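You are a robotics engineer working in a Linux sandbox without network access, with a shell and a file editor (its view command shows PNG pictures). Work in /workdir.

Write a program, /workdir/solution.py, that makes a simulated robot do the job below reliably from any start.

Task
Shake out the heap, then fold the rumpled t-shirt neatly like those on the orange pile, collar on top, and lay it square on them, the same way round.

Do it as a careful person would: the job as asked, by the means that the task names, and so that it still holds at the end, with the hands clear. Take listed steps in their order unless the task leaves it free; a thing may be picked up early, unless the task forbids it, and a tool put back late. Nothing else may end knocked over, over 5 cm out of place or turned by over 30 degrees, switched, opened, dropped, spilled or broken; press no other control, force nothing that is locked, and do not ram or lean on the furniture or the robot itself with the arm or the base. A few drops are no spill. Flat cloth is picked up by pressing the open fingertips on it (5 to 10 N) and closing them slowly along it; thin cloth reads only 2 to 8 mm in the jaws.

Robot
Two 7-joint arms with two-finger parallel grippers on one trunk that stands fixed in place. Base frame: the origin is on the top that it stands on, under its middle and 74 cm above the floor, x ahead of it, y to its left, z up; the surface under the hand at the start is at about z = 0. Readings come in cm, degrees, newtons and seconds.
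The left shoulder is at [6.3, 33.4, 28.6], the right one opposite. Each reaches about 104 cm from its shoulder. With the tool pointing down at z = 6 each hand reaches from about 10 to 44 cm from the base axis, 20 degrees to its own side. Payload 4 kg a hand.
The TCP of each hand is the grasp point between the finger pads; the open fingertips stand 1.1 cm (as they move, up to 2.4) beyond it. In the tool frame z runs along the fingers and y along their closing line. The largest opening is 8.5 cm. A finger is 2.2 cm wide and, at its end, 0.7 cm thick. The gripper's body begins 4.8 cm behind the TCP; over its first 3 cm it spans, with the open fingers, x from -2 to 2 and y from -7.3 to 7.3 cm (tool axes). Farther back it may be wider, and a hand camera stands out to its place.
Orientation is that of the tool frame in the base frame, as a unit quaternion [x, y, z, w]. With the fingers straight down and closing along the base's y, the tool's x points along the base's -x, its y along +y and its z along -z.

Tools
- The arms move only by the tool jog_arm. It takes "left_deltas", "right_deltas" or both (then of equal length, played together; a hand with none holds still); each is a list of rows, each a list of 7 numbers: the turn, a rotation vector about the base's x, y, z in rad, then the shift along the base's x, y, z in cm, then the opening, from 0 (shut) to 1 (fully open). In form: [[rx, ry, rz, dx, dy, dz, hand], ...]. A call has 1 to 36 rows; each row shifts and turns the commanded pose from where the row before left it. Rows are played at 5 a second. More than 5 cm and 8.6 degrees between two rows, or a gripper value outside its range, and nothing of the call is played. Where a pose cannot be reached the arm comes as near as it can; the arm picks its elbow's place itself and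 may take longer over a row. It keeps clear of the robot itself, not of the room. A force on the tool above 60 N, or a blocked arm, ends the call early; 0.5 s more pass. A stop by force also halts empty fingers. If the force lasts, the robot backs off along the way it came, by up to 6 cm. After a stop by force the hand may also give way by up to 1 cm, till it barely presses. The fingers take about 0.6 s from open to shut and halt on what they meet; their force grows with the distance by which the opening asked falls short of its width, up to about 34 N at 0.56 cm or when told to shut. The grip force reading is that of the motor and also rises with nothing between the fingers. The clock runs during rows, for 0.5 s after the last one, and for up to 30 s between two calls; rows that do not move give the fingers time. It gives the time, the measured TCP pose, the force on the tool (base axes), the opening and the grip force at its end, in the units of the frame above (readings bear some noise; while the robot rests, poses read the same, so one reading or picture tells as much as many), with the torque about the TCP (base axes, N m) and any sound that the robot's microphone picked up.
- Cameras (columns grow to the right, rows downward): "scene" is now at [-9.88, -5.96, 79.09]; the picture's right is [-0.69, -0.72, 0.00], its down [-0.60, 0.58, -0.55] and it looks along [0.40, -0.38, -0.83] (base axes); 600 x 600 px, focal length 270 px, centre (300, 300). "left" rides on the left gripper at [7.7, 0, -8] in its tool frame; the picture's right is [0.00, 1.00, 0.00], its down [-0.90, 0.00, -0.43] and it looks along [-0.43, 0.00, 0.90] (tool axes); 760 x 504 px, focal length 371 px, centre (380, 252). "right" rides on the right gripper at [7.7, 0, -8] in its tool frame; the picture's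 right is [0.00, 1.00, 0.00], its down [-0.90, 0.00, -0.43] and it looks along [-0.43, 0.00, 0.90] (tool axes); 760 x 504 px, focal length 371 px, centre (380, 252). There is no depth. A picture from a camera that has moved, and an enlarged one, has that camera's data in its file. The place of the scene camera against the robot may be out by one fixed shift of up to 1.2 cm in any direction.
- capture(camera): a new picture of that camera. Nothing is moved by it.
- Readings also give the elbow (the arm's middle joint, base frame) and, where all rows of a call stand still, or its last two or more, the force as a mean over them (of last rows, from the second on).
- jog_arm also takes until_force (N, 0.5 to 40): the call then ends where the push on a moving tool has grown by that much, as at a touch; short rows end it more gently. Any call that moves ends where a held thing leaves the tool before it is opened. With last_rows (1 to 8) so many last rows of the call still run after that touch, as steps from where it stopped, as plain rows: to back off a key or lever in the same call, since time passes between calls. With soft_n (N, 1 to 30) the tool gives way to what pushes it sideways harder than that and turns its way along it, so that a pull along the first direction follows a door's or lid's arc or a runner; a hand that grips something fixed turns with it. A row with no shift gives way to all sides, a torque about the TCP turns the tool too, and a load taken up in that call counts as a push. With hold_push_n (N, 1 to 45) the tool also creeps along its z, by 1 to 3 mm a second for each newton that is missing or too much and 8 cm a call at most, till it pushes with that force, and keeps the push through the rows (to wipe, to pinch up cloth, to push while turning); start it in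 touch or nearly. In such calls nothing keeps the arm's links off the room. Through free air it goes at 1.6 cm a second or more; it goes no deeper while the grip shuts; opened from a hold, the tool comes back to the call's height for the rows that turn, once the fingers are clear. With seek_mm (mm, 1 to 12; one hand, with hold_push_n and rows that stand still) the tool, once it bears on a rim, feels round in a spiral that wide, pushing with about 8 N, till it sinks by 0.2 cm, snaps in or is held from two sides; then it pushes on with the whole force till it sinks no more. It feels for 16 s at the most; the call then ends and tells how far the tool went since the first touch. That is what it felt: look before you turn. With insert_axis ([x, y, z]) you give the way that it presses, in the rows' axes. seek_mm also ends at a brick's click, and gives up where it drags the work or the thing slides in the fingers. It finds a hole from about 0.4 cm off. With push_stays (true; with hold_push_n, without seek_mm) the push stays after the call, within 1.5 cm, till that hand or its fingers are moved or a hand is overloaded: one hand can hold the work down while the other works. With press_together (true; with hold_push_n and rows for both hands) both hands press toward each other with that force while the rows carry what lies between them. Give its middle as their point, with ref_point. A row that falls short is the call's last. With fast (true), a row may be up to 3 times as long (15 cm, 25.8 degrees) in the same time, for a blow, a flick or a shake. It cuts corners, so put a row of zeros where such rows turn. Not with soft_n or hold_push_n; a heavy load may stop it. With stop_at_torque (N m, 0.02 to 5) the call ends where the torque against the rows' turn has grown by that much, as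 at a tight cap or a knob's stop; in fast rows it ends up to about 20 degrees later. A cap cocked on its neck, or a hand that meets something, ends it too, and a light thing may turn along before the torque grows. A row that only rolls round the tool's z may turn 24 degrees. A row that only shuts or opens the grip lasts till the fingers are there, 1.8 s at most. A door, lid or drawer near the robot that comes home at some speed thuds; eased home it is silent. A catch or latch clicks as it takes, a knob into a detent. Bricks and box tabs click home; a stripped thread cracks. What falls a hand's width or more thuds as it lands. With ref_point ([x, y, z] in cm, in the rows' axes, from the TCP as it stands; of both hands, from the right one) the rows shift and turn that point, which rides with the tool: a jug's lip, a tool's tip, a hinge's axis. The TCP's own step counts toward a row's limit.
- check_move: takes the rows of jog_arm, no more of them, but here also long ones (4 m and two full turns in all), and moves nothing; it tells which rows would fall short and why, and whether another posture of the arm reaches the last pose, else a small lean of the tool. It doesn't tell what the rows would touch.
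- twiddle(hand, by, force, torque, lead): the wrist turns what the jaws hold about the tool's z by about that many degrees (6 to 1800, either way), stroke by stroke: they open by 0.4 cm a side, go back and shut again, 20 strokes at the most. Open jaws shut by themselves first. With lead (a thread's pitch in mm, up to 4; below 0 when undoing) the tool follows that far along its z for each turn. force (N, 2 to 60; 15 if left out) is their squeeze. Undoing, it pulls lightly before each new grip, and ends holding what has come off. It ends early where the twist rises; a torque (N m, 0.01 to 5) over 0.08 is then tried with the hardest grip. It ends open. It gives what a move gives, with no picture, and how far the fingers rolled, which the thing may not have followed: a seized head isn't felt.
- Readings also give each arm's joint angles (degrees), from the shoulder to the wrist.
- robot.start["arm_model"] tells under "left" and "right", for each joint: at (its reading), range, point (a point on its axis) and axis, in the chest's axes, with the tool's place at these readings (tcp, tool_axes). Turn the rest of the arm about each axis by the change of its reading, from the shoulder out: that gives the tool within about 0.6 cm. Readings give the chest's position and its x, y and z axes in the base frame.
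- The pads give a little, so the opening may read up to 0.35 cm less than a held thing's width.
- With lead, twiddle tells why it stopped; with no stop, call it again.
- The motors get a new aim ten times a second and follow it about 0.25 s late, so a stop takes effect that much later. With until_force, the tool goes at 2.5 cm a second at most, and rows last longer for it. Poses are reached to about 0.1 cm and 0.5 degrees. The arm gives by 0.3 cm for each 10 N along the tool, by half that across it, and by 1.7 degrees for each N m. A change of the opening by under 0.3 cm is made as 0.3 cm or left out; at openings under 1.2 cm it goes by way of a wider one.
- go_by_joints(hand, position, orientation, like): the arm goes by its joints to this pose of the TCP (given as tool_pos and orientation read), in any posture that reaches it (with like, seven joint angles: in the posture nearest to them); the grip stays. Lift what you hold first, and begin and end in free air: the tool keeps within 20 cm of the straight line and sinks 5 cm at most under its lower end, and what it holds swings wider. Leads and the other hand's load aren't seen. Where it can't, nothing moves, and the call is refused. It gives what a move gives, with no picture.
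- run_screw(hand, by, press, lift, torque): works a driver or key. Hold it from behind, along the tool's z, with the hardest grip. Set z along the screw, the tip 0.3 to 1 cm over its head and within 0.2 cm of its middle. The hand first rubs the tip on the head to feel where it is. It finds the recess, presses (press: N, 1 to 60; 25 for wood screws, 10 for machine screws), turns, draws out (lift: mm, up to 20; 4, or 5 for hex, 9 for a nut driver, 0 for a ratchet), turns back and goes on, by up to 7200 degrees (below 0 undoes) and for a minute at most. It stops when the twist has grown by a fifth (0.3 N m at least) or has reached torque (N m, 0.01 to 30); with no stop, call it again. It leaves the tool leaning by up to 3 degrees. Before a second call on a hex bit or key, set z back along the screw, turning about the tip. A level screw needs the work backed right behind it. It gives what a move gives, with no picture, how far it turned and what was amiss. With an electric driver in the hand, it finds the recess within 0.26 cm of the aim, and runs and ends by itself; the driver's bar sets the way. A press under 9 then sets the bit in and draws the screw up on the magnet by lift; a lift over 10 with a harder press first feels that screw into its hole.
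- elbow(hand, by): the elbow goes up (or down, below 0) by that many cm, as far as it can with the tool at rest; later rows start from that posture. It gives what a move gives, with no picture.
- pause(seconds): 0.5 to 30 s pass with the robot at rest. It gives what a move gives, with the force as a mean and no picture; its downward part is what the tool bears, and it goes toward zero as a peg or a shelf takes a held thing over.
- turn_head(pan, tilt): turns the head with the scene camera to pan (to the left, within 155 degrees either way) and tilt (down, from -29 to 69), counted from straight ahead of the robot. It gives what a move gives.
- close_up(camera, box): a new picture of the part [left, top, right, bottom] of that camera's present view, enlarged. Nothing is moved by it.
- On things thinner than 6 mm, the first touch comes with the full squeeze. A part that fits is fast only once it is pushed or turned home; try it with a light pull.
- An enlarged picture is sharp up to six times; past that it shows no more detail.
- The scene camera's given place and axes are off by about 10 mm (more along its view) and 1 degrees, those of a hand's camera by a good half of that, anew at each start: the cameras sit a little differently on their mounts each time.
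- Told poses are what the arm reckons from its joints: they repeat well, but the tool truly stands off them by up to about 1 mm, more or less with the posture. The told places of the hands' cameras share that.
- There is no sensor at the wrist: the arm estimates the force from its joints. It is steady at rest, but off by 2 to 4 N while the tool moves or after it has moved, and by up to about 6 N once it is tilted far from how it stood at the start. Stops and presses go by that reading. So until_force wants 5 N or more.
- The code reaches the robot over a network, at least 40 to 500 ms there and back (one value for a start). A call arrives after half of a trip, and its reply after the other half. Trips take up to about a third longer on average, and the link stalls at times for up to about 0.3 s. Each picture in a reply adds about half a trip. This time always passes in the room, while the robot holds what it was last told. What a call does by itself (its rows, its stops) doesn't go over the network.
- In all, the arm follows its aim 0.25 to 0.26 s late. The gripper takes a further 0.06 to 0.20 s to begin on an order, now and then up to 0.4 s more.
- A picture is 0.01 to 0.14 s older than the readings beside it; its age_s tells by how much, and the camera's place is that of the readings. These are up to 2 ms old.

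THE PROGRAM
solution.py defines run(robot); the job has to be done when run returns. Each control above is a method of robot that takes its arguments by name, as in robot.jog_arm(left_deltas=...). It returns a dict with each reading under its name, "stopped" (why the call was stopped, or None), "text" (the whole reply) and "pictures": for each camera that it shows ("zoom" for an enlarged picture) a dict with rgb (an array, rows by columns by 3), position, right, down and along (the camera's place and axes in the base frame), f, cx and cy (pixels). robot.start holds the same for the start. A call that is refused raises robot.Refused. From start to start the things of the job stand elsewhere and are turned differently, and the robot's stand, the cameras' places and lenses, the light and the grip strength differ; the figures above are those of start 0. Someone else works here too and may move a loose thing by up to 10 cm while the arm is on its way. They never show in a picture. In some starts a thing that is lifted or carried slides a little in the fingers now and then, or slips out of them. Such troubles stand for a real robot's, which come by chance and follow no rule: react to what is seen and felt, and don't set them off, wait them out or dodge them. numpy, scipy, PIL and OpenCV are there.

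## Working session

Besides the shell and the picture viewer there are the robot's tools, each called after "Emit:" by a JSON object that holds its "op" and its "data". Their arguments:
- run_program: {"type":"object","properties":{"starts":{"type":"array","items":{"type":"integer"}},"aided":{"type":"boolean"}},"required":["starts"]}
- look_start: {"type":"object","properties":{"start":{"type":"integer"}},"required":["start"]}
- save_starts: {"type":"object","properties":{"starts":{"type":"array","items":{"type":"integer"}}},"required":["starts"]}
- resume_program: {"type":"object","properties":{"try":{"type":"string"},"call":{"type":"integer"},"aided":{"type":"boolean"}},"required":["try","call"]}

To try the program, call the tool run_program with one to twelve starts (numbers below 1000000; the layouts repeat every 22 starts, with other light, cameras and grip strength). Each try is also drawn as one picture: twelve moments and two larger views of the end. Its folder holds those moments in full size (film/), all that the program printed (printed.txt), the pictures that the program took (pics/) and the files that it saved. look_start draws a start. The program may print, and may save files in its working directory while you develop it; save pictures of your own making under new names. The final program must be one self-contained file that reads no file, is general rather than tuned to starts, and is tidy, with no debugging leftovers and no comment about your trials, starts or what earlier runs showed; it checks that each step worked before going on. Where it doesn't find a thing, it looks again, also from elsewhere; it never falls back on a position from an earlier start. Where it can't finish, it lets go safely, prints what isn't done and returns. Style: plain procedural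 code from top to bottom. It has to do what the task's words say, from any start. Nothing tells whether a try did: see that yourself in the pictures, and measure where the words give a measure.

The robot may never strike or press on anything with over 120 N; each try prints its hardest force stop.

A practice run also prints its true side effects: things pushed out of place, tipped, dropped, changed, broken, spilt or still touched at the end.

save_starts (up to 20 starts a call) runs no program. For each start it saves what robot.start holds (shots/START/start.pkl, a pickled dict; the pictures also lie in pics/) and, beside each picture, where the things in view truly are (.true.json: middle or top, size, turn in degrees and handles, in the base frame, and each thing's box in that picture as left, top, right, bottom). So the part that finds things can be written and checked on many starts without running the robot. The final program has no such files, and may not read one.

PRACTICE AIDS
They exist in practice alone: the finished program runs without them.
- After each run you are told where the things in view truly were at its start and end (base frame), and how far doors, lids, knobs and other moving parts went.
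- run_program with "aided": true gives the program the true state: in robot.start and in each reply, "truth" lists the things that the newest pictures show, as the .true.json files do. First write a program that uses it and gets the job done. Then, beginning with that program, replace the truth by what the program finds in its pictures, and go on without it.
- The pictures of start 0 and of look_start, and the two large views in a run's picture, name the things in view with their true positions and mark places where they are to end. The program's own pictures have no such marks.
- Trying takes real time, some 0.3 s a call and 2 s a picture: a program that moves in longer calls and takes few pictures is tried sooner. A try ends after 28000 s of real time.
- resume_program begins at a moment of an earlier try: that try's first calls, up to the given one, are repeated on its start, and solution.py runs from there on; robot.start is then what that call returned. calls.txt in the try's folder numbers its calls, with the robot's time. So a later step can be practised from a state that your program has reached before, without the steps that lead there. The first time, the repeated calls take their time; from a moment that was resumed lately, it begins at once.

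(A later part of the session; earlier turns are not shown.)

```bash
cd /workdir; cat src/40_moves.py src/50_looking.py
```

```text
# ---------------------------------------------------------------- moving

def measured_pose(hand, near_yaw):
    pose = poses_of(known.reading[hand + "_tool_pos"], Rotation.from_quat(known.reading[hand + "_orientation"]),
                    min(known.reading[hand + "_width"], FULL_OPENING))[0]
    pose[3] = near_yaw + wrap(pose[3] - near_yaw)
    return pose


def joints_now(hand):
    return np.array(known.reading[hand + "_joint angles"])


def fingertips(hand):
    pose = known.pose[hand]
    return 2 * pose[:3] - hand_point(pose)[0]


def rows_through(paths, step=4.8, turn=8.0):
    """The hands' paths, cut into equal numbers of poses a row apart."""
    counts = 1
    for path in paths.values():
        turns = tool_turn(np.vstack([path[:1], between(path, 8)]))
        turned = 8 * np.degrees((turns[1:] * turns[:-1].inv()).magnitude()).reshape(-1, 8).max(1)
        counts = np.maximum(counts, np.maximum(length(np.diff(path[:, :3], axis=0)) / step, turned / turn))
    counts = np.ceil(counts - 1e-6).astype(int)
    return {h: np.vstack([path[:1]] + [between(path[i:i + 2], n) for i, n in enumerate(counts)])
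            for h, path in paths.items()}


def from_here(paths):
    return {h: np.vstack([known.pose[h], path]) for h, path in paths.items()}


def foreseen(hand, starts, poses):
    """The joint angles at each of the poses (first axis) for each start, as the elbow drifts on the way."""
    joints = [np.atleast_2d(starts)]
    for pose in between(poses, 2):
        joints.append(stepped(hand, joints[-1], pose))
    return np.array(joints[::2])


def off_limits(hand, poses):
    """The poses, drawn back where a joint would come to its limit: for those the arm would swing its elbow about."""
    joints = foreseen(hand, joints_now(hand), poses)[:, 0]
    places, turns = chain(hand, joints)[2:]
    reached = poses_of(places, Rotation.from_matrix(turns), poses[:, 6])
    reached[:, 3] = poses[:, 3] + wrap(reached[:, 3] - poses[:, 3])
    at_limit = np.r_[False, joint_room(hand, joints[1:]).min(1) < 0.1]
    if at_limit.any(): log('! limit',hand,length(reached[:,:3]-poses[:,:3])[at_limit].max().round(1))
    return np.where(at_limit[:, None], reached, poses)


def foreseen_room(hand, starts, rows):
    """The room that the arm will have at each row, for each of its starting postures, and its joint angles."""
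    other, joints = OTHER[hand], foreseen(hand, starts, rows[hand])
    beside = present_shape(other)
    if other in rows:
        beside = arm_shape(other, rows[other], foreseen(other, joints_now(other), rows[other])[:, 0])[0]
    return np.array([clearance(hand, rows[hand], beside, joints[:, k]) for k in range(joints.shape[1])]), joints


def swing_room(hand, posture):
    """The room that the arm has while its joints go straight to the posture."""
    joints = between([joints_now(hand), posture], 12)
    places, turns = chain(hand, joints)[2:]
    poses = poses_of(places, Rotation.from_matrix(turns), known.pose[hand][6])
    strayed = length(places - known.pose[hand][:3]).max()
    return min(clearance(hand, poses, present_shape(OTHER[hand]), joints).min(), places[:, 2].min() - 5,
               (20 if known.pose[hand][6] else 6) - strayed)


@remembered
def other_postures(hand, *all_joints):
    """The postures into which the arm can swing from these joint angles, with its tool staying about where it is."""
    return [posture for posture in postures(hand, known.pose[hand]) if swing_room(hand, posture) > 1]


def plan_postures(paths):
    """(cost, postures) from which the arms keep clearest along the paths, and end with elbows up and wrists not turned over."""
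    count = len(next(iter(paths.values())))
    rows = rows_through(from_here({**paths, **{h: [known.pose[h]] * count for h in HANDS if h not in paths}}))
    total, chosen = 0, {}
    for hand in rows:
        starts = np.vstack([joints_now(hand), *other_postures(hand, *(tuple(joints_now(h)) for h in HANDS))])
        room, joints = foreseen_room(hand, starts, rows)
        cost = strain(room[:, 1:]).max(1) + 0.05 * np.maximum(abs(joints[[0, -1], :, 2]) - 45, 0).sum(0)
        cost += 25 * ((joints[-1, :, 5] < 0) & (abs(joints[-1, :, 4]) > 90))
        cost[1:] += 2.5 + 0.01 * abs(starts[1:, 2])
        total += cost.min()
        if cost.argmin():
            chosen[hand] = starts[cost.argmin()]
    return total, chosen


def ready_elbows(paths):
    """In free air: give each arm its best posture for the paths. True if they keep clear then."""
    for hand, posture in plan_postures(paths)[1].items():
        pose = known.pose[hand]
        log('   reset',hand,joints_now(hand),'->',posture)
        try:
            known.reading = known.robot.go_by_joints(hand=hand, position=pose[:3].tolist(), like=posture.tolist(),
                                                     orientation=tool_turn(pose).as_quat()[0].tolist())
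        except known.robot.Refused as e:
            log('   refused',e)
            continue
        pose[:6] = measured_pose(hand, pose[3])[:6]
    rows = rows_through(from_here(paths))
    return not any(len(tight_rows(foreseen_room(h, joints_now(h), rows)[0][0])) for h in paths)


def tight_rows(room):
    return np.flatnonzero(room < min(-0.3, room[0] - 0.4))


def safe_rows(rows):
    """How many rows can be played before an arm comes too near the room. Elbows are raised where that helps."""
    count = len(next(iter(rows.values()))) - 1
    for hand in rows:
        for last_try in (False, True):
            room, joints = foreseen_room(hand, joints_now(hand), rows)
            tight = tight_rows(room[0])
            if not len(tight) or abs(joints[tight[0], 0, 2]) < 30:
                break
            if tight[0] > 4:
                count = min(count, tight[0] - 3)
            if tight[0] > 4 or last_try or abs(joints[0, 0, 2]) < 25:
                break
            log('   raise',hand,tight)
            known.reading = known.robot.elbow(hand=hand, by=15)
        count = min([count, *(tight_rows(room_clearance(arm_shape(hand, rows[hand], joints[:, 0])[0])) - 1)])
    if count < 1:
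        raise Failed("an arm would come too near something")
    return int(count)


def play(paths, step=4.8, checked=False, **options):
    """Play the hands' lists of poses together, in rows of at most step cm. True if they were carried out.

    Unless the paths have been checked for room already, that is done here.
    """
    turn = 24.0 if options.get("fast") else 8.0
    rows = rows_through(from_here(paths), step, turn)
    rows = rows_through({h: off_limits(h, poses) for h, poses in rows.items()}, step + 0.1, turn + 0.3)
    while len(next(iter(rows.values()))) > 1:
        ahead, deltas = {h: poses[:37] for h, poses in rows.items()}, {}
        count = len(next(iter(ahead.values()))) - 1 if checked else safe_rows(ahead)
        for hand, poses in rows.items():
            turns = tool_turn(poses[:count + 1])
            deltas[hand + "_deltas"] = np.c_[(turns[1:] * turns[:-1].inv()).as_rotvec(),
                                             np.diff(poses[:count + 1, :3], axis=0),
                                             np.clip(poses[1:count + 1, 6] / FULL_OPENING, 0, 1)].tolist()
            rows[hand], known.pose[hand] = poses[count:], poses[count].copy()
        try:
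            known.reading = known.robot.jog_arm(**deltas, **options)
        except known.robot.Refused as why:
            known.pose.update({h: poses[0].copy() for h, poses in ahead.items()})
            raise Failed(f"a move was refused ({why})")
        for hand in paths:
            known.pose[hand][:6] = measured_pose(hand, known.pose[hand][3])[:6]
        if known.reading["stopped"] or "out of reach" in known.reading["text"]:
            return False
    return True


def duration(paths):
    """About how many rows the paths (poses along the last axis but one) take."""
    legs = np.diff(paths, axis=-2)
    return np.maximum(length(legs[..., :3]) / 4.8, length(legs[..., 3:6]) / 8).sum(-1)


def detours(hand, goal, count):
    """The straight way to the goal and random ways round, each through two poses in between."""
    rng, start, shoulder = np.random.default_rng(count), known.pose[hand], known.shoulder[hand][:2]
    ways = np.tile(start + np.array([[0], [1 / 3], [2 / 3], [1]]) * (goal - start), (count, 1, 1))
    size = np.linspace(0, 1, count)[:, None, None]
    part = np.sort(rng.random((count, 2, 1)), 1)
    ways[1:, 1:3, 3:6] = (start + part * (goal - start))[1:, :, 3:6]
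    ends = np.array([start[:2], goal[:2]]) - shoulder
    ways[1::2, 1:3, :2] = shoulder + np.linspace(*length(ends), 4)[1:3, None] * unit(np.linspace(*angle(ends), 4)[1:3])
    ways[:, 1:3, :3] += size * (rng.normal(0, 11, (count, 1, 3)) + rng.normal(0, 5, (count, 2, 3)))
    ways[:, 1:3, 4:6] += size * rng.normal(0, 14, (count, 1, 2))
    ways[:, 1:3, 2] = np.maximum(ways[:, 1:3, 2], min(start[2], goal[2]))
    return ways


def clear_ways(goals):
    """Clear ways for the hands to go to their goals together, the quickest first."""
    first, last = (path_clearance({h: [end[h]] * 2 for h in goals}) for end in (known.pose, goals))
    for count, room_wanted in ((1, 1.5), (40, 1.5), (250, 1.5), (8, -99)):
        needed = np.interp(np.arange(21), [0, 7, 13, 20], np.minimum([first - 0.3, 9, 9, max(last - 0.3, -1)], room_wanted))
        ways = {h: detours(h, goals[h], count) for h in goals}
        dense = {h: between(ways[h], 7).reshape(-1, 7) for h in goals}
        room = np.min([clearance(h, dense[h], other_shape(h, dense)).reshape(count, -1) for h in goals], 0)
        for k in np.argsort(np.max([duration(w) for w in ways.values()], 0)):
            if (room[k] > needed).all() and (k or count < 10):
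                yield {h: ways[h][k, 1 if k else 3:] for h in goals}


def cheapest(plans, good_enough):
    """The plan that costs least (its first item), trying no more once one is good enough."""
    best = (np.inf,)
    for plan in plans:
        best = min(best, plan, key=lambda option: option[0])
        if best[0] < good_enough:
            break
    return best


def went(goals):
    """Bring hands to their goal poses through free air: together if they can, else one after the other. True if so."""
    least = sum(strain(clearance(h, goals[h], other_shape(h, goals)))[0] for h in goals)
    plan = cheapest(((plan_postures(way)[0] + 0.3 * k, way) for k, way in enumerate(islice(clear_ways(goals), 12))), least + 12)
    if plan[0] < np.inf and ready_elbows(plan[1]):
        if not play(plan[1]):
            raise Missed("a hand was held up on its way")
        return True
    for hand in HANDS if len(goals) == 2 else ():
        if path_clearance({hand: [goals[hand]] * 2}) > 0 and went({hand: goals[hand]}):
            return went({OTHER[hand]: goals[OTHER[hand]]})
    return False


def travel(*options):
    """Bring hands to the first of the sets of goals to which there is a clear way."""
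    if any(went(goals) for goals in options):
        return
    log('! straighten')
    for hand in HANDS:
        higher = {hand: [changed(known.pose[hand], 14 * UP)]}
        if known.pose[hand][6] and known.pose[hand][2] < 25 and path_clearance(from_here(higher)) > 0:
            play(higher)
        if abs(joints_now(hand)[2]) > 25:
            known.reading = known.robot.elbow(hand=hand, by=15)
    if not any(went(goals) for goals in options):
        raise Missed("no clear way for the hands")


def best_poses(poses, cost, count=4):
    """The few poses that cost least and differ from each other."""
    best, cost = [], cost.copy()
    for _ in range(count):
        best.append(poses[cost.argmin()])
        cost[duration(np.stack([0 * poses + best[-1], poses], 1)) < 4] = np.inf
    return best


def begin(robot):
    """Note the robot's shoulders and where its hands are."""
    known.robot, known.reading = robot, robot.start
    known.chest = np.array(robot.start["chest position"])
    known.model = model = {h: {k: np.array(v) for k, v in robot.start["arm_model"][h].items()} for h in HANDS}
    known.shoulder = {h: known.chest + [*model[h]["point"][0][:2], model[h]["point"][1][2]] for h in HANDS}
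    known.pose, known.pile = {}, None
    for hand in HANDS:
        model[hand]["range"] = model[hand]["range"] + [JOINT_MARGIN, -JOINT_MARGIN]
        heading = angle(robot.start[hand + "_tool_pos"] - known.shoulder[hand])
        known.pose[hand] = measured_pose(hand, heading + joints_now(hand)[6] * model[hand]["axis"][6][2])
    known.mount = {camera: np.zeros(6) for camera in ("scene",) + HANDS}


# ---------------------------------------------------------------- looking

PIXEL = 0.25  # cm, in plan views
CAMERA_PLACE = np.array([7.7, 0.0, -8.0])
CAMERA_SIGHT = np.array([-0.2, 0.0, 0.98])  # the middle of what the fingers leave free of a hand camera's view


def with_robot(pic, camera):
    """The picture with a mask of what the robot may hide in it."""
    balls = [between([[0, 0, 0, 6], [0, 0, 6, 6], [-1, 0, 26, 5.5], [-4, 0, 34, 3], [-11, 0, 56, 3]], 8)]
    for hand in HANDS:
        shape = np.c_[present_shape(hand)[0], RADII]
        own = len(HAND_BALLS) if hand == camera else 0
        links = np.vstack([shape[[-8, -7, -4, -1]], [*at(shape[-1], 3), 5.0]])
        balls += [shape[own:len(HAND_BALLS)], between(links[2:] if own else links, 8)]
    balls = np.vstack(balls)
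    depth = (balls[:, :3] - pic["position"]) @ pic["along"]
    balls, depth = balls[depth > balls[:, 3] + 2], depth[depth > balls[:, 3] + 2]
    rim = normed(np.cross(balls[:, None, :3] - pic["position"], at(unit(np.arange(0, 360, 20)), 0) @ [
        pic["right"], pic["down"], pic["along"]]))
    mask = np.zeros(pic["rgb"].shape[:2], np.uint8)
    for outline in project(pic, balls[:, None, :3] + (balls[:, None, 3:] + 0.4) * rim):
        cv2.fillConvexPoly(mask, np.clip(outline, -8000, 8000).astype(np.int32), 1)
    if camera != "scene":
        half = known.pose[camera][6] / 2
        to_camera = np.array([[0, 1, 0], [-0.903, 0, -0.43], [-0.43, 0, 0.903]]) * 1.0
        for side in (1, -1):
            finger = [[x, side * y, z] for x in (-1.6, 1.6) for y, z in
                      ((half - 0.5, 3), (half + 1.5, 3), (half + 3.5, -2), (8, -5), (0, -5), (half - 0.5, -3.5))]
            seen = (finger - CAMERA_PLACE) @ to_camera.T
            outline = [pic["cx"], pic["cy"]] + pic["f"] * seen[:, :2] / seen[:, 2:]
            cv2.fillConvexPoly(mask, cv2.convexHull(outline.astype(np.int32)), 1)
    return dict(pic, robot=(mask > 0) & (redness(pic["rgb"]) < 0.3))


def take_picture(camera, points=None):
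    """A new picture; of the scene camera, the part that holds the points can be had enlarged."""
    if points is None:
        pic = known.robot.capture(camera=camera)["pictures"][camera]
    else:
        pixels = project(known.scene, points)
        middle, size = (pixels.min(0) + pixels.max(0)) / 2, min(np.ptp(pixels, axis=0).max() / 2 + 4, 299)
        middle = np.clip(middle, size, 600 - size)
        box = [int(v) for v in (*(middle - size), *(middle + size))]
        pic = known.robot.close_up(camera=camera, box=box)["pictures"]["zoom"]
    return with_robot(corrected(pic, known.mount[camera]), camera)


def square(middle, size, step=PIXEL):
    steps = np.arange(-size / 2, size / 2, step)
    return np.stack(np.meshgrid(steps, steps), -1) + np.asarray(middle)[:2]


def view_of(pic, points):
    """What the picture shows at a grid of points: the colours, and what is seen and what is cloth."""
    pixels = project(pic, points)
    seen = sample((~pic["robot"]).astype(np.uint8), pixels) > 0
    return SimpleNamespace(rgb=sample(pic["rgb"], pixels), seen=seen, pic=pic, xy=points[..., :2], z=points[0, 0, 2],
                           cloth=seen & (sample(redness(pic["rgb"]), pixels) > 0.33))


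def plan_view(pic, middle, size, z):
    """The picture as seen from straight above at the height z."""
    return view_of(pic, at(square(middle, size), z))


def disc(radius):
    size = 2 * int(round(radius / PIXEL)) + 1
    return cv2.getStructuringElement(cv2.MORPH_ELLIPSE, (size, size))


def blobs(mask, least=15):
    """The mask's patches of at least so many square cm, holes filled, the largest first."""
    mask = cv2.morphologyEx(mask.astype(np.uint8), cv2.MORPH_CLOSE, disc(0.5))
    outlines = sorted(cv2.findContours(mask, cv2.RETR_EXTERNAL, cv2.CHAIN_APPROX_NONE)[0], key=cv2.contourArea)
    return [cv2.drawContours(np.zeros_like(mask), [o], 0, 1, -1) > 0
            for o in outlines[::-1] if cv2.contourArea(o) * PIXEL ** 2 >= least]


def viewing_poses(hand, target, distance, goals, not_yaws=(), slant=0.06):
    """Poses from which the hand's camera sees the target; slant is the cost of a degree off straight down."""
    heading = angle(target[:2] - known.shoulder[hand][:2])
    poses = np.array([[0, 0, 0, heading + roll, *lean, FULL_OPENING] for roll in range(-150, 151, 20)
                      for lean in LEANS[length(LEANS) < 60]])
    axes = tool_turn(poses).as_matrix()
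    sight = axes @ CAMERA_SIGHT
    poses[:, :3] = target - distance * sight - axes @ CAMERA_PLACE
    other = other_shape(hand, goals)
    cost = (strain(clearance(hand, poses, other) - 1) + slant * np.degrees(np.arccos(-sight[:, 2]))
            + 0.1 * duration(np.stack([0 * poses + known.pose[hand], poses], 1)))
    for yaw in not_yaws:
        cost += 0.2 * np.maximum(70 - abs(wrap(poses[:, 3] - yaw)), 0)
    return best_poses(poses, cost)


def aim_head(target):
    d = np.asarray(target) - known.scene["position"]
    known.reading = known.robot.turn_head(pan=float(angle(d)),
                                          tilt=float(min(angle([length(d[:2]), -d[2]]), 65)))
    known.scene = take_picture("scene")


def scene_picture(points):
    """An enlarged picture of the points from the scene camera, which turns to them if it has to."""
    if normed(points.mean(0) - known.scene["position"]) @ known.scene["along"] < 0.9:
        aim_head(points.mean(0))
    return take_picture("scene", points)


def survey():
    """Find the walls and set the cameras right against each other. Gives the pictures that were taken."""
    shots = [(camera, with_robot(pic, camera)) for camera, pic in known.robot.start["pictures"].items()]
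    known.scene = dict(shots)["scene"]
    known.room = find_corner([pic for _, pic in shots])
    yaws = {h: [known.pose[h][3]] for h in HANDS}
    for along in (20, 35):
        options = {}
        for hand in HANDS:
            side = wall_distances(known.shoulder[hand])[1] > wall_distances(known.shoulder[OTHER[hand]])[1]
            target = wall_foot(known.room, 0, along + 30.0 * side, -16.0)
            options[hand] = viewing_poses(hand, target, 45, {h: o[0] for h, o in options.items()}, yaws[hand], 0.02)
        travel(*(dict(zip(options, poses)) for poses in zip(*options.values())))
        yaws = {h: yaws[h] + [known.pose[h][3]] for h in HANDS}
        shots += [(hand, take_picture(hand)) for hand in HANDS]
        aim_head(at((wall_foot(known.room, 0, 0.0)[:2] * (0.7 if along == 20 else 0.25) + [10, 0]), 0))
        shots.append(("scene", known.scene))
    known.room, known.mount = calibrate(shots, known.room)
    known.scene = corrected(known.scene, known.mount["scene"])
    return [corrected(pic, known.mount[camera]) for camera, pic in shots]
```

```bash
cd /workdir; cat src/60_table.py src/70_grips.py
```

```text
# ---------------------------------------------------------------- the pile and the free table

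def common_view(pics, middle, size, z):
    """The plan view in which cloth is only what every picture that sees the place shows as cloth."""
    views = [plan_view(pic, middle, size, z) for pic in pics]
    seen = np.sum([view.seen for view in views], 0)
    cloth = np.sum([view.cloth for view in views], 0)
    back, end = wall_distances(views[0].xy)
    on_table = (back > 0) & (end > 0) & (back < TABLE_WIDTH + 5)
    return SimpleNamespace(xy=views[0].xy, seen=seen > 0, cloth=on_table & (cloth > 0.8 * seen))


def solid(mask):
    return np.any(blobs(mask) + [mask], 0)


def printed(view, blob):
    """The white print within a patch of cloth."""
    inner = cv2.erode(blob.astype(np.uint8), disc(1.0)) > 0
    return inner & view.seen & (redness(view.rgb) < 0.3) & (view.rgb.mean(2) > np.median(view.rgb[blob].mean(1)))


def box_of(view, blob):
    """The frame (x along the longer sides) and the size of the box round a patch, and how well it fills it."""
    blob = cv2.morphologyEx(blob.astype(np.uint8), cv2.MORPH_OPEN, disc(1.0)) > 0
    middle, size, turn = cv2.minAreaRect(view.xy[blob].astype(np.float32))
    frame = np.array([*middle, turn + 90 * (size[1] > size[0])])
    return frame, np.array(sorted(size)[::-1]), blob.sum() * PIXEL ** 2 / np.prod(size)


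def table_room(xy):
    """How far points are from the table's edges, from what stands on it and from what that hides of it."""
    xy, eye = np.asarray(xy)[..., :2], known.scene["position"]
    back, end = wall_distances(xy)
    rooms = [back, end, TABLE_WIDTH - back, known.room[2] + 32 - end, xy[..., 0] + 2, pile_distance(xy)]
    for post in [known.chest, *known.shoulder.values()]:
        shadow = (post[:2] - eye[:2]) * post[2] / (eye[2] - post[2])
        along = np.clip((xy - post[:2]) @ shadow / (shadow @ shadow), 0, 1)
        rooms.append(length(xy - post[:2] - along[..., None] * shadow) - 5.5)
    return np.minimum.reduce(rooms)


def map_reach():
    """For each hand, the most room that it can have with its fingertips at each point of a grid over the table."""
    grid = np.stack(np.meshgrid(np.arange(-20, 92, 4.0), np.arange(-88, 92, 4.0), np.arange(0, 80, 20.0),
                                indexing="ij"), -1)
    back, end = wall_distances(grid)
    known.reach = {}
    for hand in HANDS:
        near = (np.minimum(back, end) > -3) & (back < TABLE_WIDTH + 15) & (length(grid - known.shoulder[hand]) < 95)
        points = grid[near]
        heading = angle(points - known.shoulder[hand])
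        best = np.full(len(points), -6.0)
        for tilt, way in [(0, 0)] + [(t, w) for t in (25, 50, 75) for w in (0, -50, 50, -100, 100, 180)]:
            for roll in (0, -70, 70, -140, 140):
                rows = np.flatnonzero((best < 4 - 0.025 * tilt) & (tilt < 30 + 1.5 * points[:, 2]))
                poses = np.c_[points[rows], heading[rows] + roll, tilt * unit(heading[rows] + way), 0 * rows]
                poses[:, :3] = hand_point(poses)
                best[rows] = np.maximum(best[rows], np.minimum(clearance(hand, poses), 4.5) - 0.025 * tilt)
        known.reach[hand] = np.full(grid.shape[:3], -6.0)
        known.reach[hand][near] = best


def reach_cost(hand, points):
    cells = (np.asarray(points) - [-20, -88, 0]) / [4, 4, 20]
    return strain(map_coordinates(known.reach[hand], np.moveaxis(cells, -1, 0), order=1, mode="nearest") - 0.5)


def pair_cost(left, right):
    """The cost of the two hands running through these points: for their reach, and for coming near each other."""
    part = np.array([1.0, 0.75, 0.5])[:, None]
    arms = [known.shoulder[h][:2] + part * (p[..., None, :2] - known.shoulder[h][:2]) for h, p in zip(HANDS, (left, right))]
    gap = length(arms[0][..., :, None, :] - arms[1][..., None, :, :]).min((-1, -2))
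    crossing = 0.15 * np.maximum(20 - gap, 0) ** 2 + 0.2 * np.maximum(right[..., 1] - left[..., 1] + 2, 0) ** 2
    return (reach_cost("left", left).max(-1) + reach_cost("right", right).max(-1) + crossing.max(-1)
            + brushing_cost(left, right))


def covered(outline):
    """Points a few cm apart that cover the polygon."""
    outline = np.array(outline, float)
    rim = np.vstack([between([a, b], int(length(b - a) / 6) + 1) for a, b in zip(outline, np.roll(outline, -1, 0))])
    return np.vstack([rim] + [rim.mean(0) + part * (rim[::n] - rim.mean(0)) for part, n in ((0.7, 2), (0.35, 4))])


def crowding_cost(points, margin):
    """The cost of cloth lying at the points with less than the margin round it; most of all, on the pile."""
    room, from_pile = table_room(points), pile_distance(points).min(-1)
    return (0.25 * np.maximum(margin - room.min(-1), 0) ** 2 + np.maximum(-room, 0).sum(-1) - 0.05 * room.min(-1)
            + 2 * np.maximum(3 - from_pile, 0) ** 2 + 20 * np.maximum(-from_pile, 0))


def best_frames(lying, reach, count=1, margin=3.0, apart=5.0):
    """(cost, frame) of the best places for a motion that leaves cloth within the outline; reach gives its own cost."""
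    lying = np.asarray(lying, float)
    spots = np.stack(np.meshgrid(np.arange(-20, 90, 2.0), np.arange(-80, 80, 2.0)), -1).reshape(-1, 2)
    spots = spots[table_room(spots) > 4]
    frames = np.c_[np.repeat(spots, 36, 0), np.tile(np.arange(0, 360, 10), len(spots))]
    frames[:, :2] = placed(-lying.mean(0, keepdims=True), frames)[:, 0]
    room = table_room(placed(lying, frames)).min(1)
    frames = frames[room > min(room.max(), margin) - 9]
    cost = reach(frames)
    kept = np.argsort(cost + crowding_cost(placed(lying, frames), margin))[:4000]
    frames, cost = frames[kept], cost[kept] + crowding_cost(placed(covered(lying), frames[kept]), margin)
    middles, best = placed(lying.mean(0, keepdims=True), frames)[:, 0], []
    for _ in range(count):
        k = cost.argmin()
        best.append((cost[k], frames[k]))
        cost[length(middles - middles[k]) + abs(wrap(frames[:, 2] - frames[k, 2])) / 4 < apart] = np.inf
    return best


def refined(cost_of, cost, frame, middle):
    """(cost, frame) after shifting the frame and turning it about the middle in small steps, as long as that pays."""
    steps = [*at(1.5 * unit(np.arange(0, 360, 60)), 0), 4 * UP, -4 * UP]
    for _ in range(40):
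        for step in steps:
            tried = frame + step
            tried[:2] += placed([middle], frame)[0] + step[:2] - placed([middle], tried)[0]
            tried_cost = cost_of(tried)
            if tried_cost < cost - 1:
                cost, frame, steps = tried_cost, tried, sorted(steps, key=lambda other: -other @ step)
                break
        else:
            break
    return cost, frame


def resting_poses(hand, beside, spots=()):
    """Poses well clear of the other arm at the poses beside, which hide few of the spots."""
    poses = np.array([[*at(known.shoulder[hand][:2] + out * unit(heading), z), heading + roll, *(tilt * unit(heading)),
                       PINCH_OPENING]
                      for out, z, tilt in ((30, 22, 0), (40, 22, 0), (34, 36, 0), (52, 45, 45), (24, 42, 0), (50, 72, 75))
                      for heading in range(-100, 101, 10) for roll in (-80, 0, 80)])
    room = np.min([clearance(hand, poses, other) for other in arm_shape(OTHER[hand], beside)[0]], 0)
    cost = strain(room - 1) + 0.15 * duration(np.stack([0 * poses + known.pose[hand], poses], 1))
    cost += 0.1 * np.maximum(20 - SIGNS[hand] * poses[:, 1], 0)
    if len(spots):
        balls = arm_shape(hand, poses)[0] - known.scene["position"]
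        along = balls @ normed(spots - known.scene["position"]).T
        cost += 120 * (length(balls)[..., None] ** 2 - along ** 2 < (RADII[:, None] + 1) ** 2).any(1).mean(1)
    return best_poses(poses, cost)


def make_way(hand, path):
    """Take the other hand, if it is free, out of the way of this hand's path."""
    other, path = OTHER[hand], np.vstack([path[0], between(path, 2)])
    beside = clearance(hand, path, present_shape(other))
    if known.pose[other][6] and (beside < np.minimum(clearance(hand, path), 6)).any():
        travel(*({other: pose} for pose in resting_poses(other, np.vstack([known.pose[hand], path]))))


def look_down(target, size, z, hands=HANDS, distance=42):
    """A plan view round the target from whichever of the free hands can look down on it best."""
    target = at(target, z)
    hand = min(hands, key=lambda h: reach_cost(h, target[None] + 30 * UP)[0] + 0.05 * length(target - known.pose[h][:3]))
    other, asides = OTHER[hand], [{}]
    if other in hands and length(known.pose[other][:2] - target[:2]) < 0.5 * size + 10:
        above = [[*at(target, 30), angle(target - known.shoulder[hand]), 0, 0, FULL_OPENING]]
        asides = [{other: pose} for pose in resting_poses(other, above)[:3]] + asides
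    travel(*({**aside, hand: pose} for aside in asides for pose in viewing_poses(hand, target, distance, aside)[:5 - len(asides)]))
    return plan_view(take_picture(hand), target, size, z)


def stand_back(middle, radius):
    """Take both arms out of the scene camera's sight of the table round the middle."""
    spots = at(middle[:2] + covered(radius * unit(np.arange(0, 360, 45))), 0)
    spots = spots[table_room(spots) > 0]
    rights = resting_poses("right", [[36, 55, 22, 35, 0, 0, 0]], spots)
    lefts = resting_poses("left", rights[0], spots)
    travel(*({"left": left, "right": right} for left, right in zip(lefts, rights)))


def watch(middle, size, z):
    """A plan view round the middle from the scene camera, with both arms out of its sight."""
    stand_back(middle, 0.4 * size)
    return plan_view(scene_picture(at(middle[:2] + 0.5 * size * unit(np.arange(0, 360, 30)), z)), middle, size, z)


def print_height(pics, middle):
    """The height at which the pictures agree best on what lies round the middle."""
    heights, agreement = np.arange(0.6, 10, 0.2), []
    for z in heights:
        views = [plan_view(pic, middle, 14, z) for pic in pics]
        greys = [redness(view.rgb).ravel() for view in views if view.seen.mean() > 0.9]
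        agreement.append(np.corrcoef(greys).mean() if len(greys) > 1 else 0)
    return heights[np.argmax(agreement)]


def measured_pile(view, heap):
    """Note the pile's frame (x toward its collar), size and face from a plan view of its top. True if it is seen."""
    own = length(view.xy - view.xy.mean((0, 1))) < length(view.xy - heap) + 4
    found = blobs(cv2.morphologyEx(solid(view.cloth & own).astype(np.uint8), cv2.MORPH_OPEN, disc(3)), 250)
    if not found or not printed(view, found[0]).any() or box_of(view, found[0])[2] < 0.85:
        return False
    known.pile, known.pile_size, _ = box_of(view, found[0])
    if within(view.xy[printed(view, found[0])], known.pile)[:, 0].mean() > 0:
        known.pile[2] += 180
    known.pile_face = face(view.pic, view.z, known.pile)
    log('! pile at',known.pile,known.pile_size,round(100*_),known.pile_top); dbg(view,'pile',found[0])
    return True


def face(pic, z, frame, size=18):
    """How orange the picture is on a square at the height z round the frame's origin, in the frame's axes."""
    pixels = project(pic, at(placed(square((0, 0), size), frame), z))
    return cv2.GaussianBlur(sample(redness(pic["rgb"]), pixels), (0, 0), 0.4 / PIXEL)


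def find_face(pic, z, wanted, near):
    """(likeness, frame) of the place near the frame that looks most like the wanted face."""
    image, grid, matches = face(pic, z, near, 64), square((0, 0), 42), []
    grain = 0.03 * np.random.default_rng(0).random(grid.shape[:2], np.float32)  # a blank area would match anything
    for turn in range(-30, 31):
        turned = sample(image, (placed(grid, [0, 0, turn]) + 32) / PIXEL) + grain
        _, likeness, _, cell = cv2.minMaxLoc(cv2.matchTemplate(turned, wanted, cv2.TM_CCOEFF_NORMED))
        frame = near + [0, 0, turn]
        matches.append((likeness, np.array([*placed([PIXEL * np.array(cell) - 12], frame)[0], frame[2]])))
    return max(matches, key=lambda match: match[0])


def follow_pile(pic, least=0.0):
    """Note where the pile is now, if it has moved by at least so many cm. False if its top is not seen."""
    likeness, frame = find_face(pic, known.pile_top, known.pile_face, known.pile)
    moved = length((frame - known.pile) / [1, 1, 4])
    seen = likeness > 0.75 and plan_view(pic, frame, 16, known.pile_top).seen.mean() > 0.9
    log('! pile' if moved>1.5 and seen or not least else 'pile',round(100*likeness),within(frame[:2],known.pile),frame[2]-known.pile[2])
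    if seen and moved >= least:
        known.pile = frame
        for places in (stackers, first_fold_places, spread_places) if moved > 2.5 else ():
            places.cache_clear()
    return seen


def find_pile_and_heap(pics):
    """Tell the pile from the heap, measure the pile from above, and note the heap's middle. Looks about as needed."""
    for along in (20.0, 45.0, 70.0, 30.0):
        view = common_view(pics, (30, 0), 170, 3.0)
        cores = blobs(cv2.morphologyEx(solid(view.cloth).astype(np.uint8), cv2.MORPH_OPEN, disc(4)), 120)[:2]
        if len(cores) == 2:
            cores.sort(key=lambda blob: -box_of(view, blob)[2] * blob.sum() ** 0.25)
            middles = [view.xy[blob].mean(0) for blob in cores]
            for pile, known.shirt in (middles, middles[::-1]):
                pics = [look_down(pile, 44, 4.0).pic] + pics
                known.pile_top = print_height(pics, pile)
                if measured_pile(plan_view(pics[0], pile, 44, known.pile_top), known.shirt):
                    return
        pics = [look_down(wall_foot(known.room, 0, along, -40.0), 60, 0, distance=50).pic] + pics
    raise Failed("the pile and the heap were not both found")

# ---------------------------------------------------------------- gripping and carrying cloth

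INSET = 3.3  # cm from the cloth's edge to where the fingers meet in a pinch
CARRY = 6  # the number of points from a pinch to where the cloth hangs


def holds(hand):
    return known.pose[hand][6] == 0 and known.reading[hand + "_width"] > 0.1


def approach(paths, poses):
    """Bring the hands over the poses, with their elbows ready for the paths."""
    above = {}
    for hand, pose in poses.items():
        shifts = at(np.vstack([[0, 0], 4 * unit(np.arange(0, 360, 45))]), 8)
        options = changed(np.tile(pose, (len(shifts), 1)), shifts)
        beside = other_shape(hand, {**poses, **above}) if len(poses) == 2 else None
        above[hand] = options[np.argmin(strain(clearance(hand, options, beside)) + 0.3 * length(shifts[:, :2]))]
        if len(poses) == 1:
            make_way(hand, np.vstack([above[hand], paths[hand]]))
    travel(above)
    ready_elbows(paths)


def release(hands, onward=(0, 0)):
    """Open the fingers, brush the held bit of cloth on by that much (for all hands or each), and take them out of it."""
    options = []
    for part, rise in ((1, 0.3), (1, 3), (0.5, 0.3), (0.5, 3), (0, 0.3), (0, 3)) if hands else ():
        paths = {}
        for hand, brush in zip(hands, np.broadcast_to(onward, (len(hands), 2))):
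            _, across, along = tool_turn(known.pose[hand]).as_matrix()[0].T
            pose = changed(known.pose[hand], abs(across[2]) * PINCH_OPENING / 2 * UP, PINCH_OPENING)
            brushed = changed(pose, part * at(brush, 0))
            paths[hand] = [pose, pose, brushed, changed(brushed, 7 * normed(rise * UP - along))]
        rows = rows_through(from_here(paths))
        options.append((min(0.5, *(foreseen_room(h, joints_now(h), rows)[0][0, 1:].min() for h in hands)), paths))
        if options[-1][0] == 0.5:
            break
    if options:
        play(max(options, key=lambda option: option[0])[1], 3.5, checked=True)


def pinch(paths, outward, thickness=0.1):
    """Press the open fingertips on the cloth at the start of the paths and close them slowly along it.

    The inner finger stays where it is. The outer one, lower by the pressed cloth's thickness, sweeps the cloth in
    to it. If a hand comes up empty, all let go again.
    """
    tipped = np.r_[0, 0, 0, 0, -np.degrees(thickness / PINCH_OPENING) * unit(outward), 0]
    paths = {h: np.vstack([path[0] + tipped, path[1:]]) for h, path in paths.items()}
    for path in paths.values():
        path[0, :3] = hand_point(path[0])[0] + path[0, :3] - hand_point(path[0] - tipped)[0]
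    poses = {h: opened(paths[h][0], outward)[0] for h in paths}
    approach(paths, poses)
    play({h: [changed(poses[h], (z + thickness) * UP) for z in (3.5, 0.5)] for h in paths})
    parts = np.r_[0, 0, 0, 0, np.linspace(0, 1, 8), 1, 1]
    play({h: [changed(known.pose[h], k * at(paths[h][0, :2] - poses[h][:2], 0), (1 - k) * PINCH_OPENING)
              for k in parts] for h in paths}, hold_push_n=8)
    log('PINCH',[known.reading[h+'_width'] for h in paths])
    if not all(holds(hand) and known.reading[hand + "_width"] < 2.2 for hand in paths):
        snap('missed',25)
        release(paths)
        raise Missed("the fingers did not shut on cloth")


def follow(paths, step=4.8, **options):
    """Play the paths of hands that hold cloth."""
    done = play({h: changed(path, opening=0) for h, path in paths.items()}, step, **options)
    if not all(holds(hand) for hand in paths):
        raise Failed("the shirt slipped from the fingers")
    if not done and known.reading["stopped"]:
        raise Failed("a hand was held up with the shirt in it")


def settle(hands):
    follow({h: [known.pose[h]] * 4 for h in hands})


def shake(hands, times=1):
    """Shake the hanging shirt with quick strokes down and up."""
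    follow({h: [changed(known.pose[h], -drop * UP) for drop in (11, 11, 0, 0) * times] for h in hands}, 14, fast=True)


def stretch(most):
    """Draw the hands apart, step by step, until the cloth between them is taut. Gives the span that it has then."""
    least_pull = 2.0
    while True:
        apart = fingertips("left") - fingertips("right")
        pull = np.subtract(known.reading["right_force"], known.reading["left_force"]) @ normed(apart) / 2
        log('  stretch',round(length(apart),1),round(pull,1))
        if pull > least_pull + 2.5:
            return length(apart) - 3
        least_pull = np.clip(pull, 0, least_pull)
        wider = {h: [changed(known.pose[h], 1.3 * sign * normed(apart))] * 2 for h, sign in SIGNS.items()}
        wider = {h: path[:1] for h, path in wider.items() if path_clearance({h: path}) > 0}
        if length(apart) > most - 1.3 or not wider:
            return length(apart)
        follow(wider)
        if length(fingertips("left") - fingertips("right")) < length(apart) + 0.5:
            return length(apart)


def plan_carry(starts, ends, outward=None, slack=15, turn=None):
    """(cost, paths) to lift cloth at the starts, carry it to the first of the ends, and go on through the others."""
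    here, there = np.array(list(starts.values())), np.array([ends[h][0] for h in starts])
    if turn is None:
        before, after = (wrap(angle(p["left"] - p["right"]) - 90) for p in (starts, {h: ends[h][0] for h in ends}))
        turn = after - before
    spin = Rotation.from_rotvec(np.radians(turn) * UP)
    parts, rises = np.array([0, 0, 0, 0.3, 0.65, 1]), np.array([0, 0.15, 0.55, 0.9, 1, 1])
    offsets = here - here.mean(0), spin.inv().apply(there - there.mean(0))
    points = np.array([here.mean(0) + k * (there - here).mean(0)
                       + Rotation.from_rotvec(np.radians(k[0] * turn) * UP).apply((1 - k) * offsets[0] + k * offsets[1])
                       for k in np.c_[parts, parts, rises]])
    turns, bow = np.r_[parts, np.ones(len(next(iter(ends.values()))) - 1)] * turn, np.array([[0, 0, 0.3, 1, 1, 0]]).T
    return cheapest((plan_strokes({h: np.vstack([points[:, i] + bow * bulge, ends[h][1:]]) for i, h in enumerate(starts)},
                                  outward, slack, turns) for bulge in ([0, 0, 0], [7, 0, 0], [0, 0, -5], [14, 0, -3], [-7, 0, 0])), 45)


def carry(paths, step=4.8):
    """Lift the cloth along the first part of the paths. Gives the rest of them."""
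    for start, end in ((1, 3), (3, CARRY)):
        follow({h: path[start:end] for h, path in paths.items()}, step)
        ready_elbows({h: path[end - 1:] for h, path in paths.items()})
    return {h: path[CARRY - 1:] for h, path in paths.items()}
```

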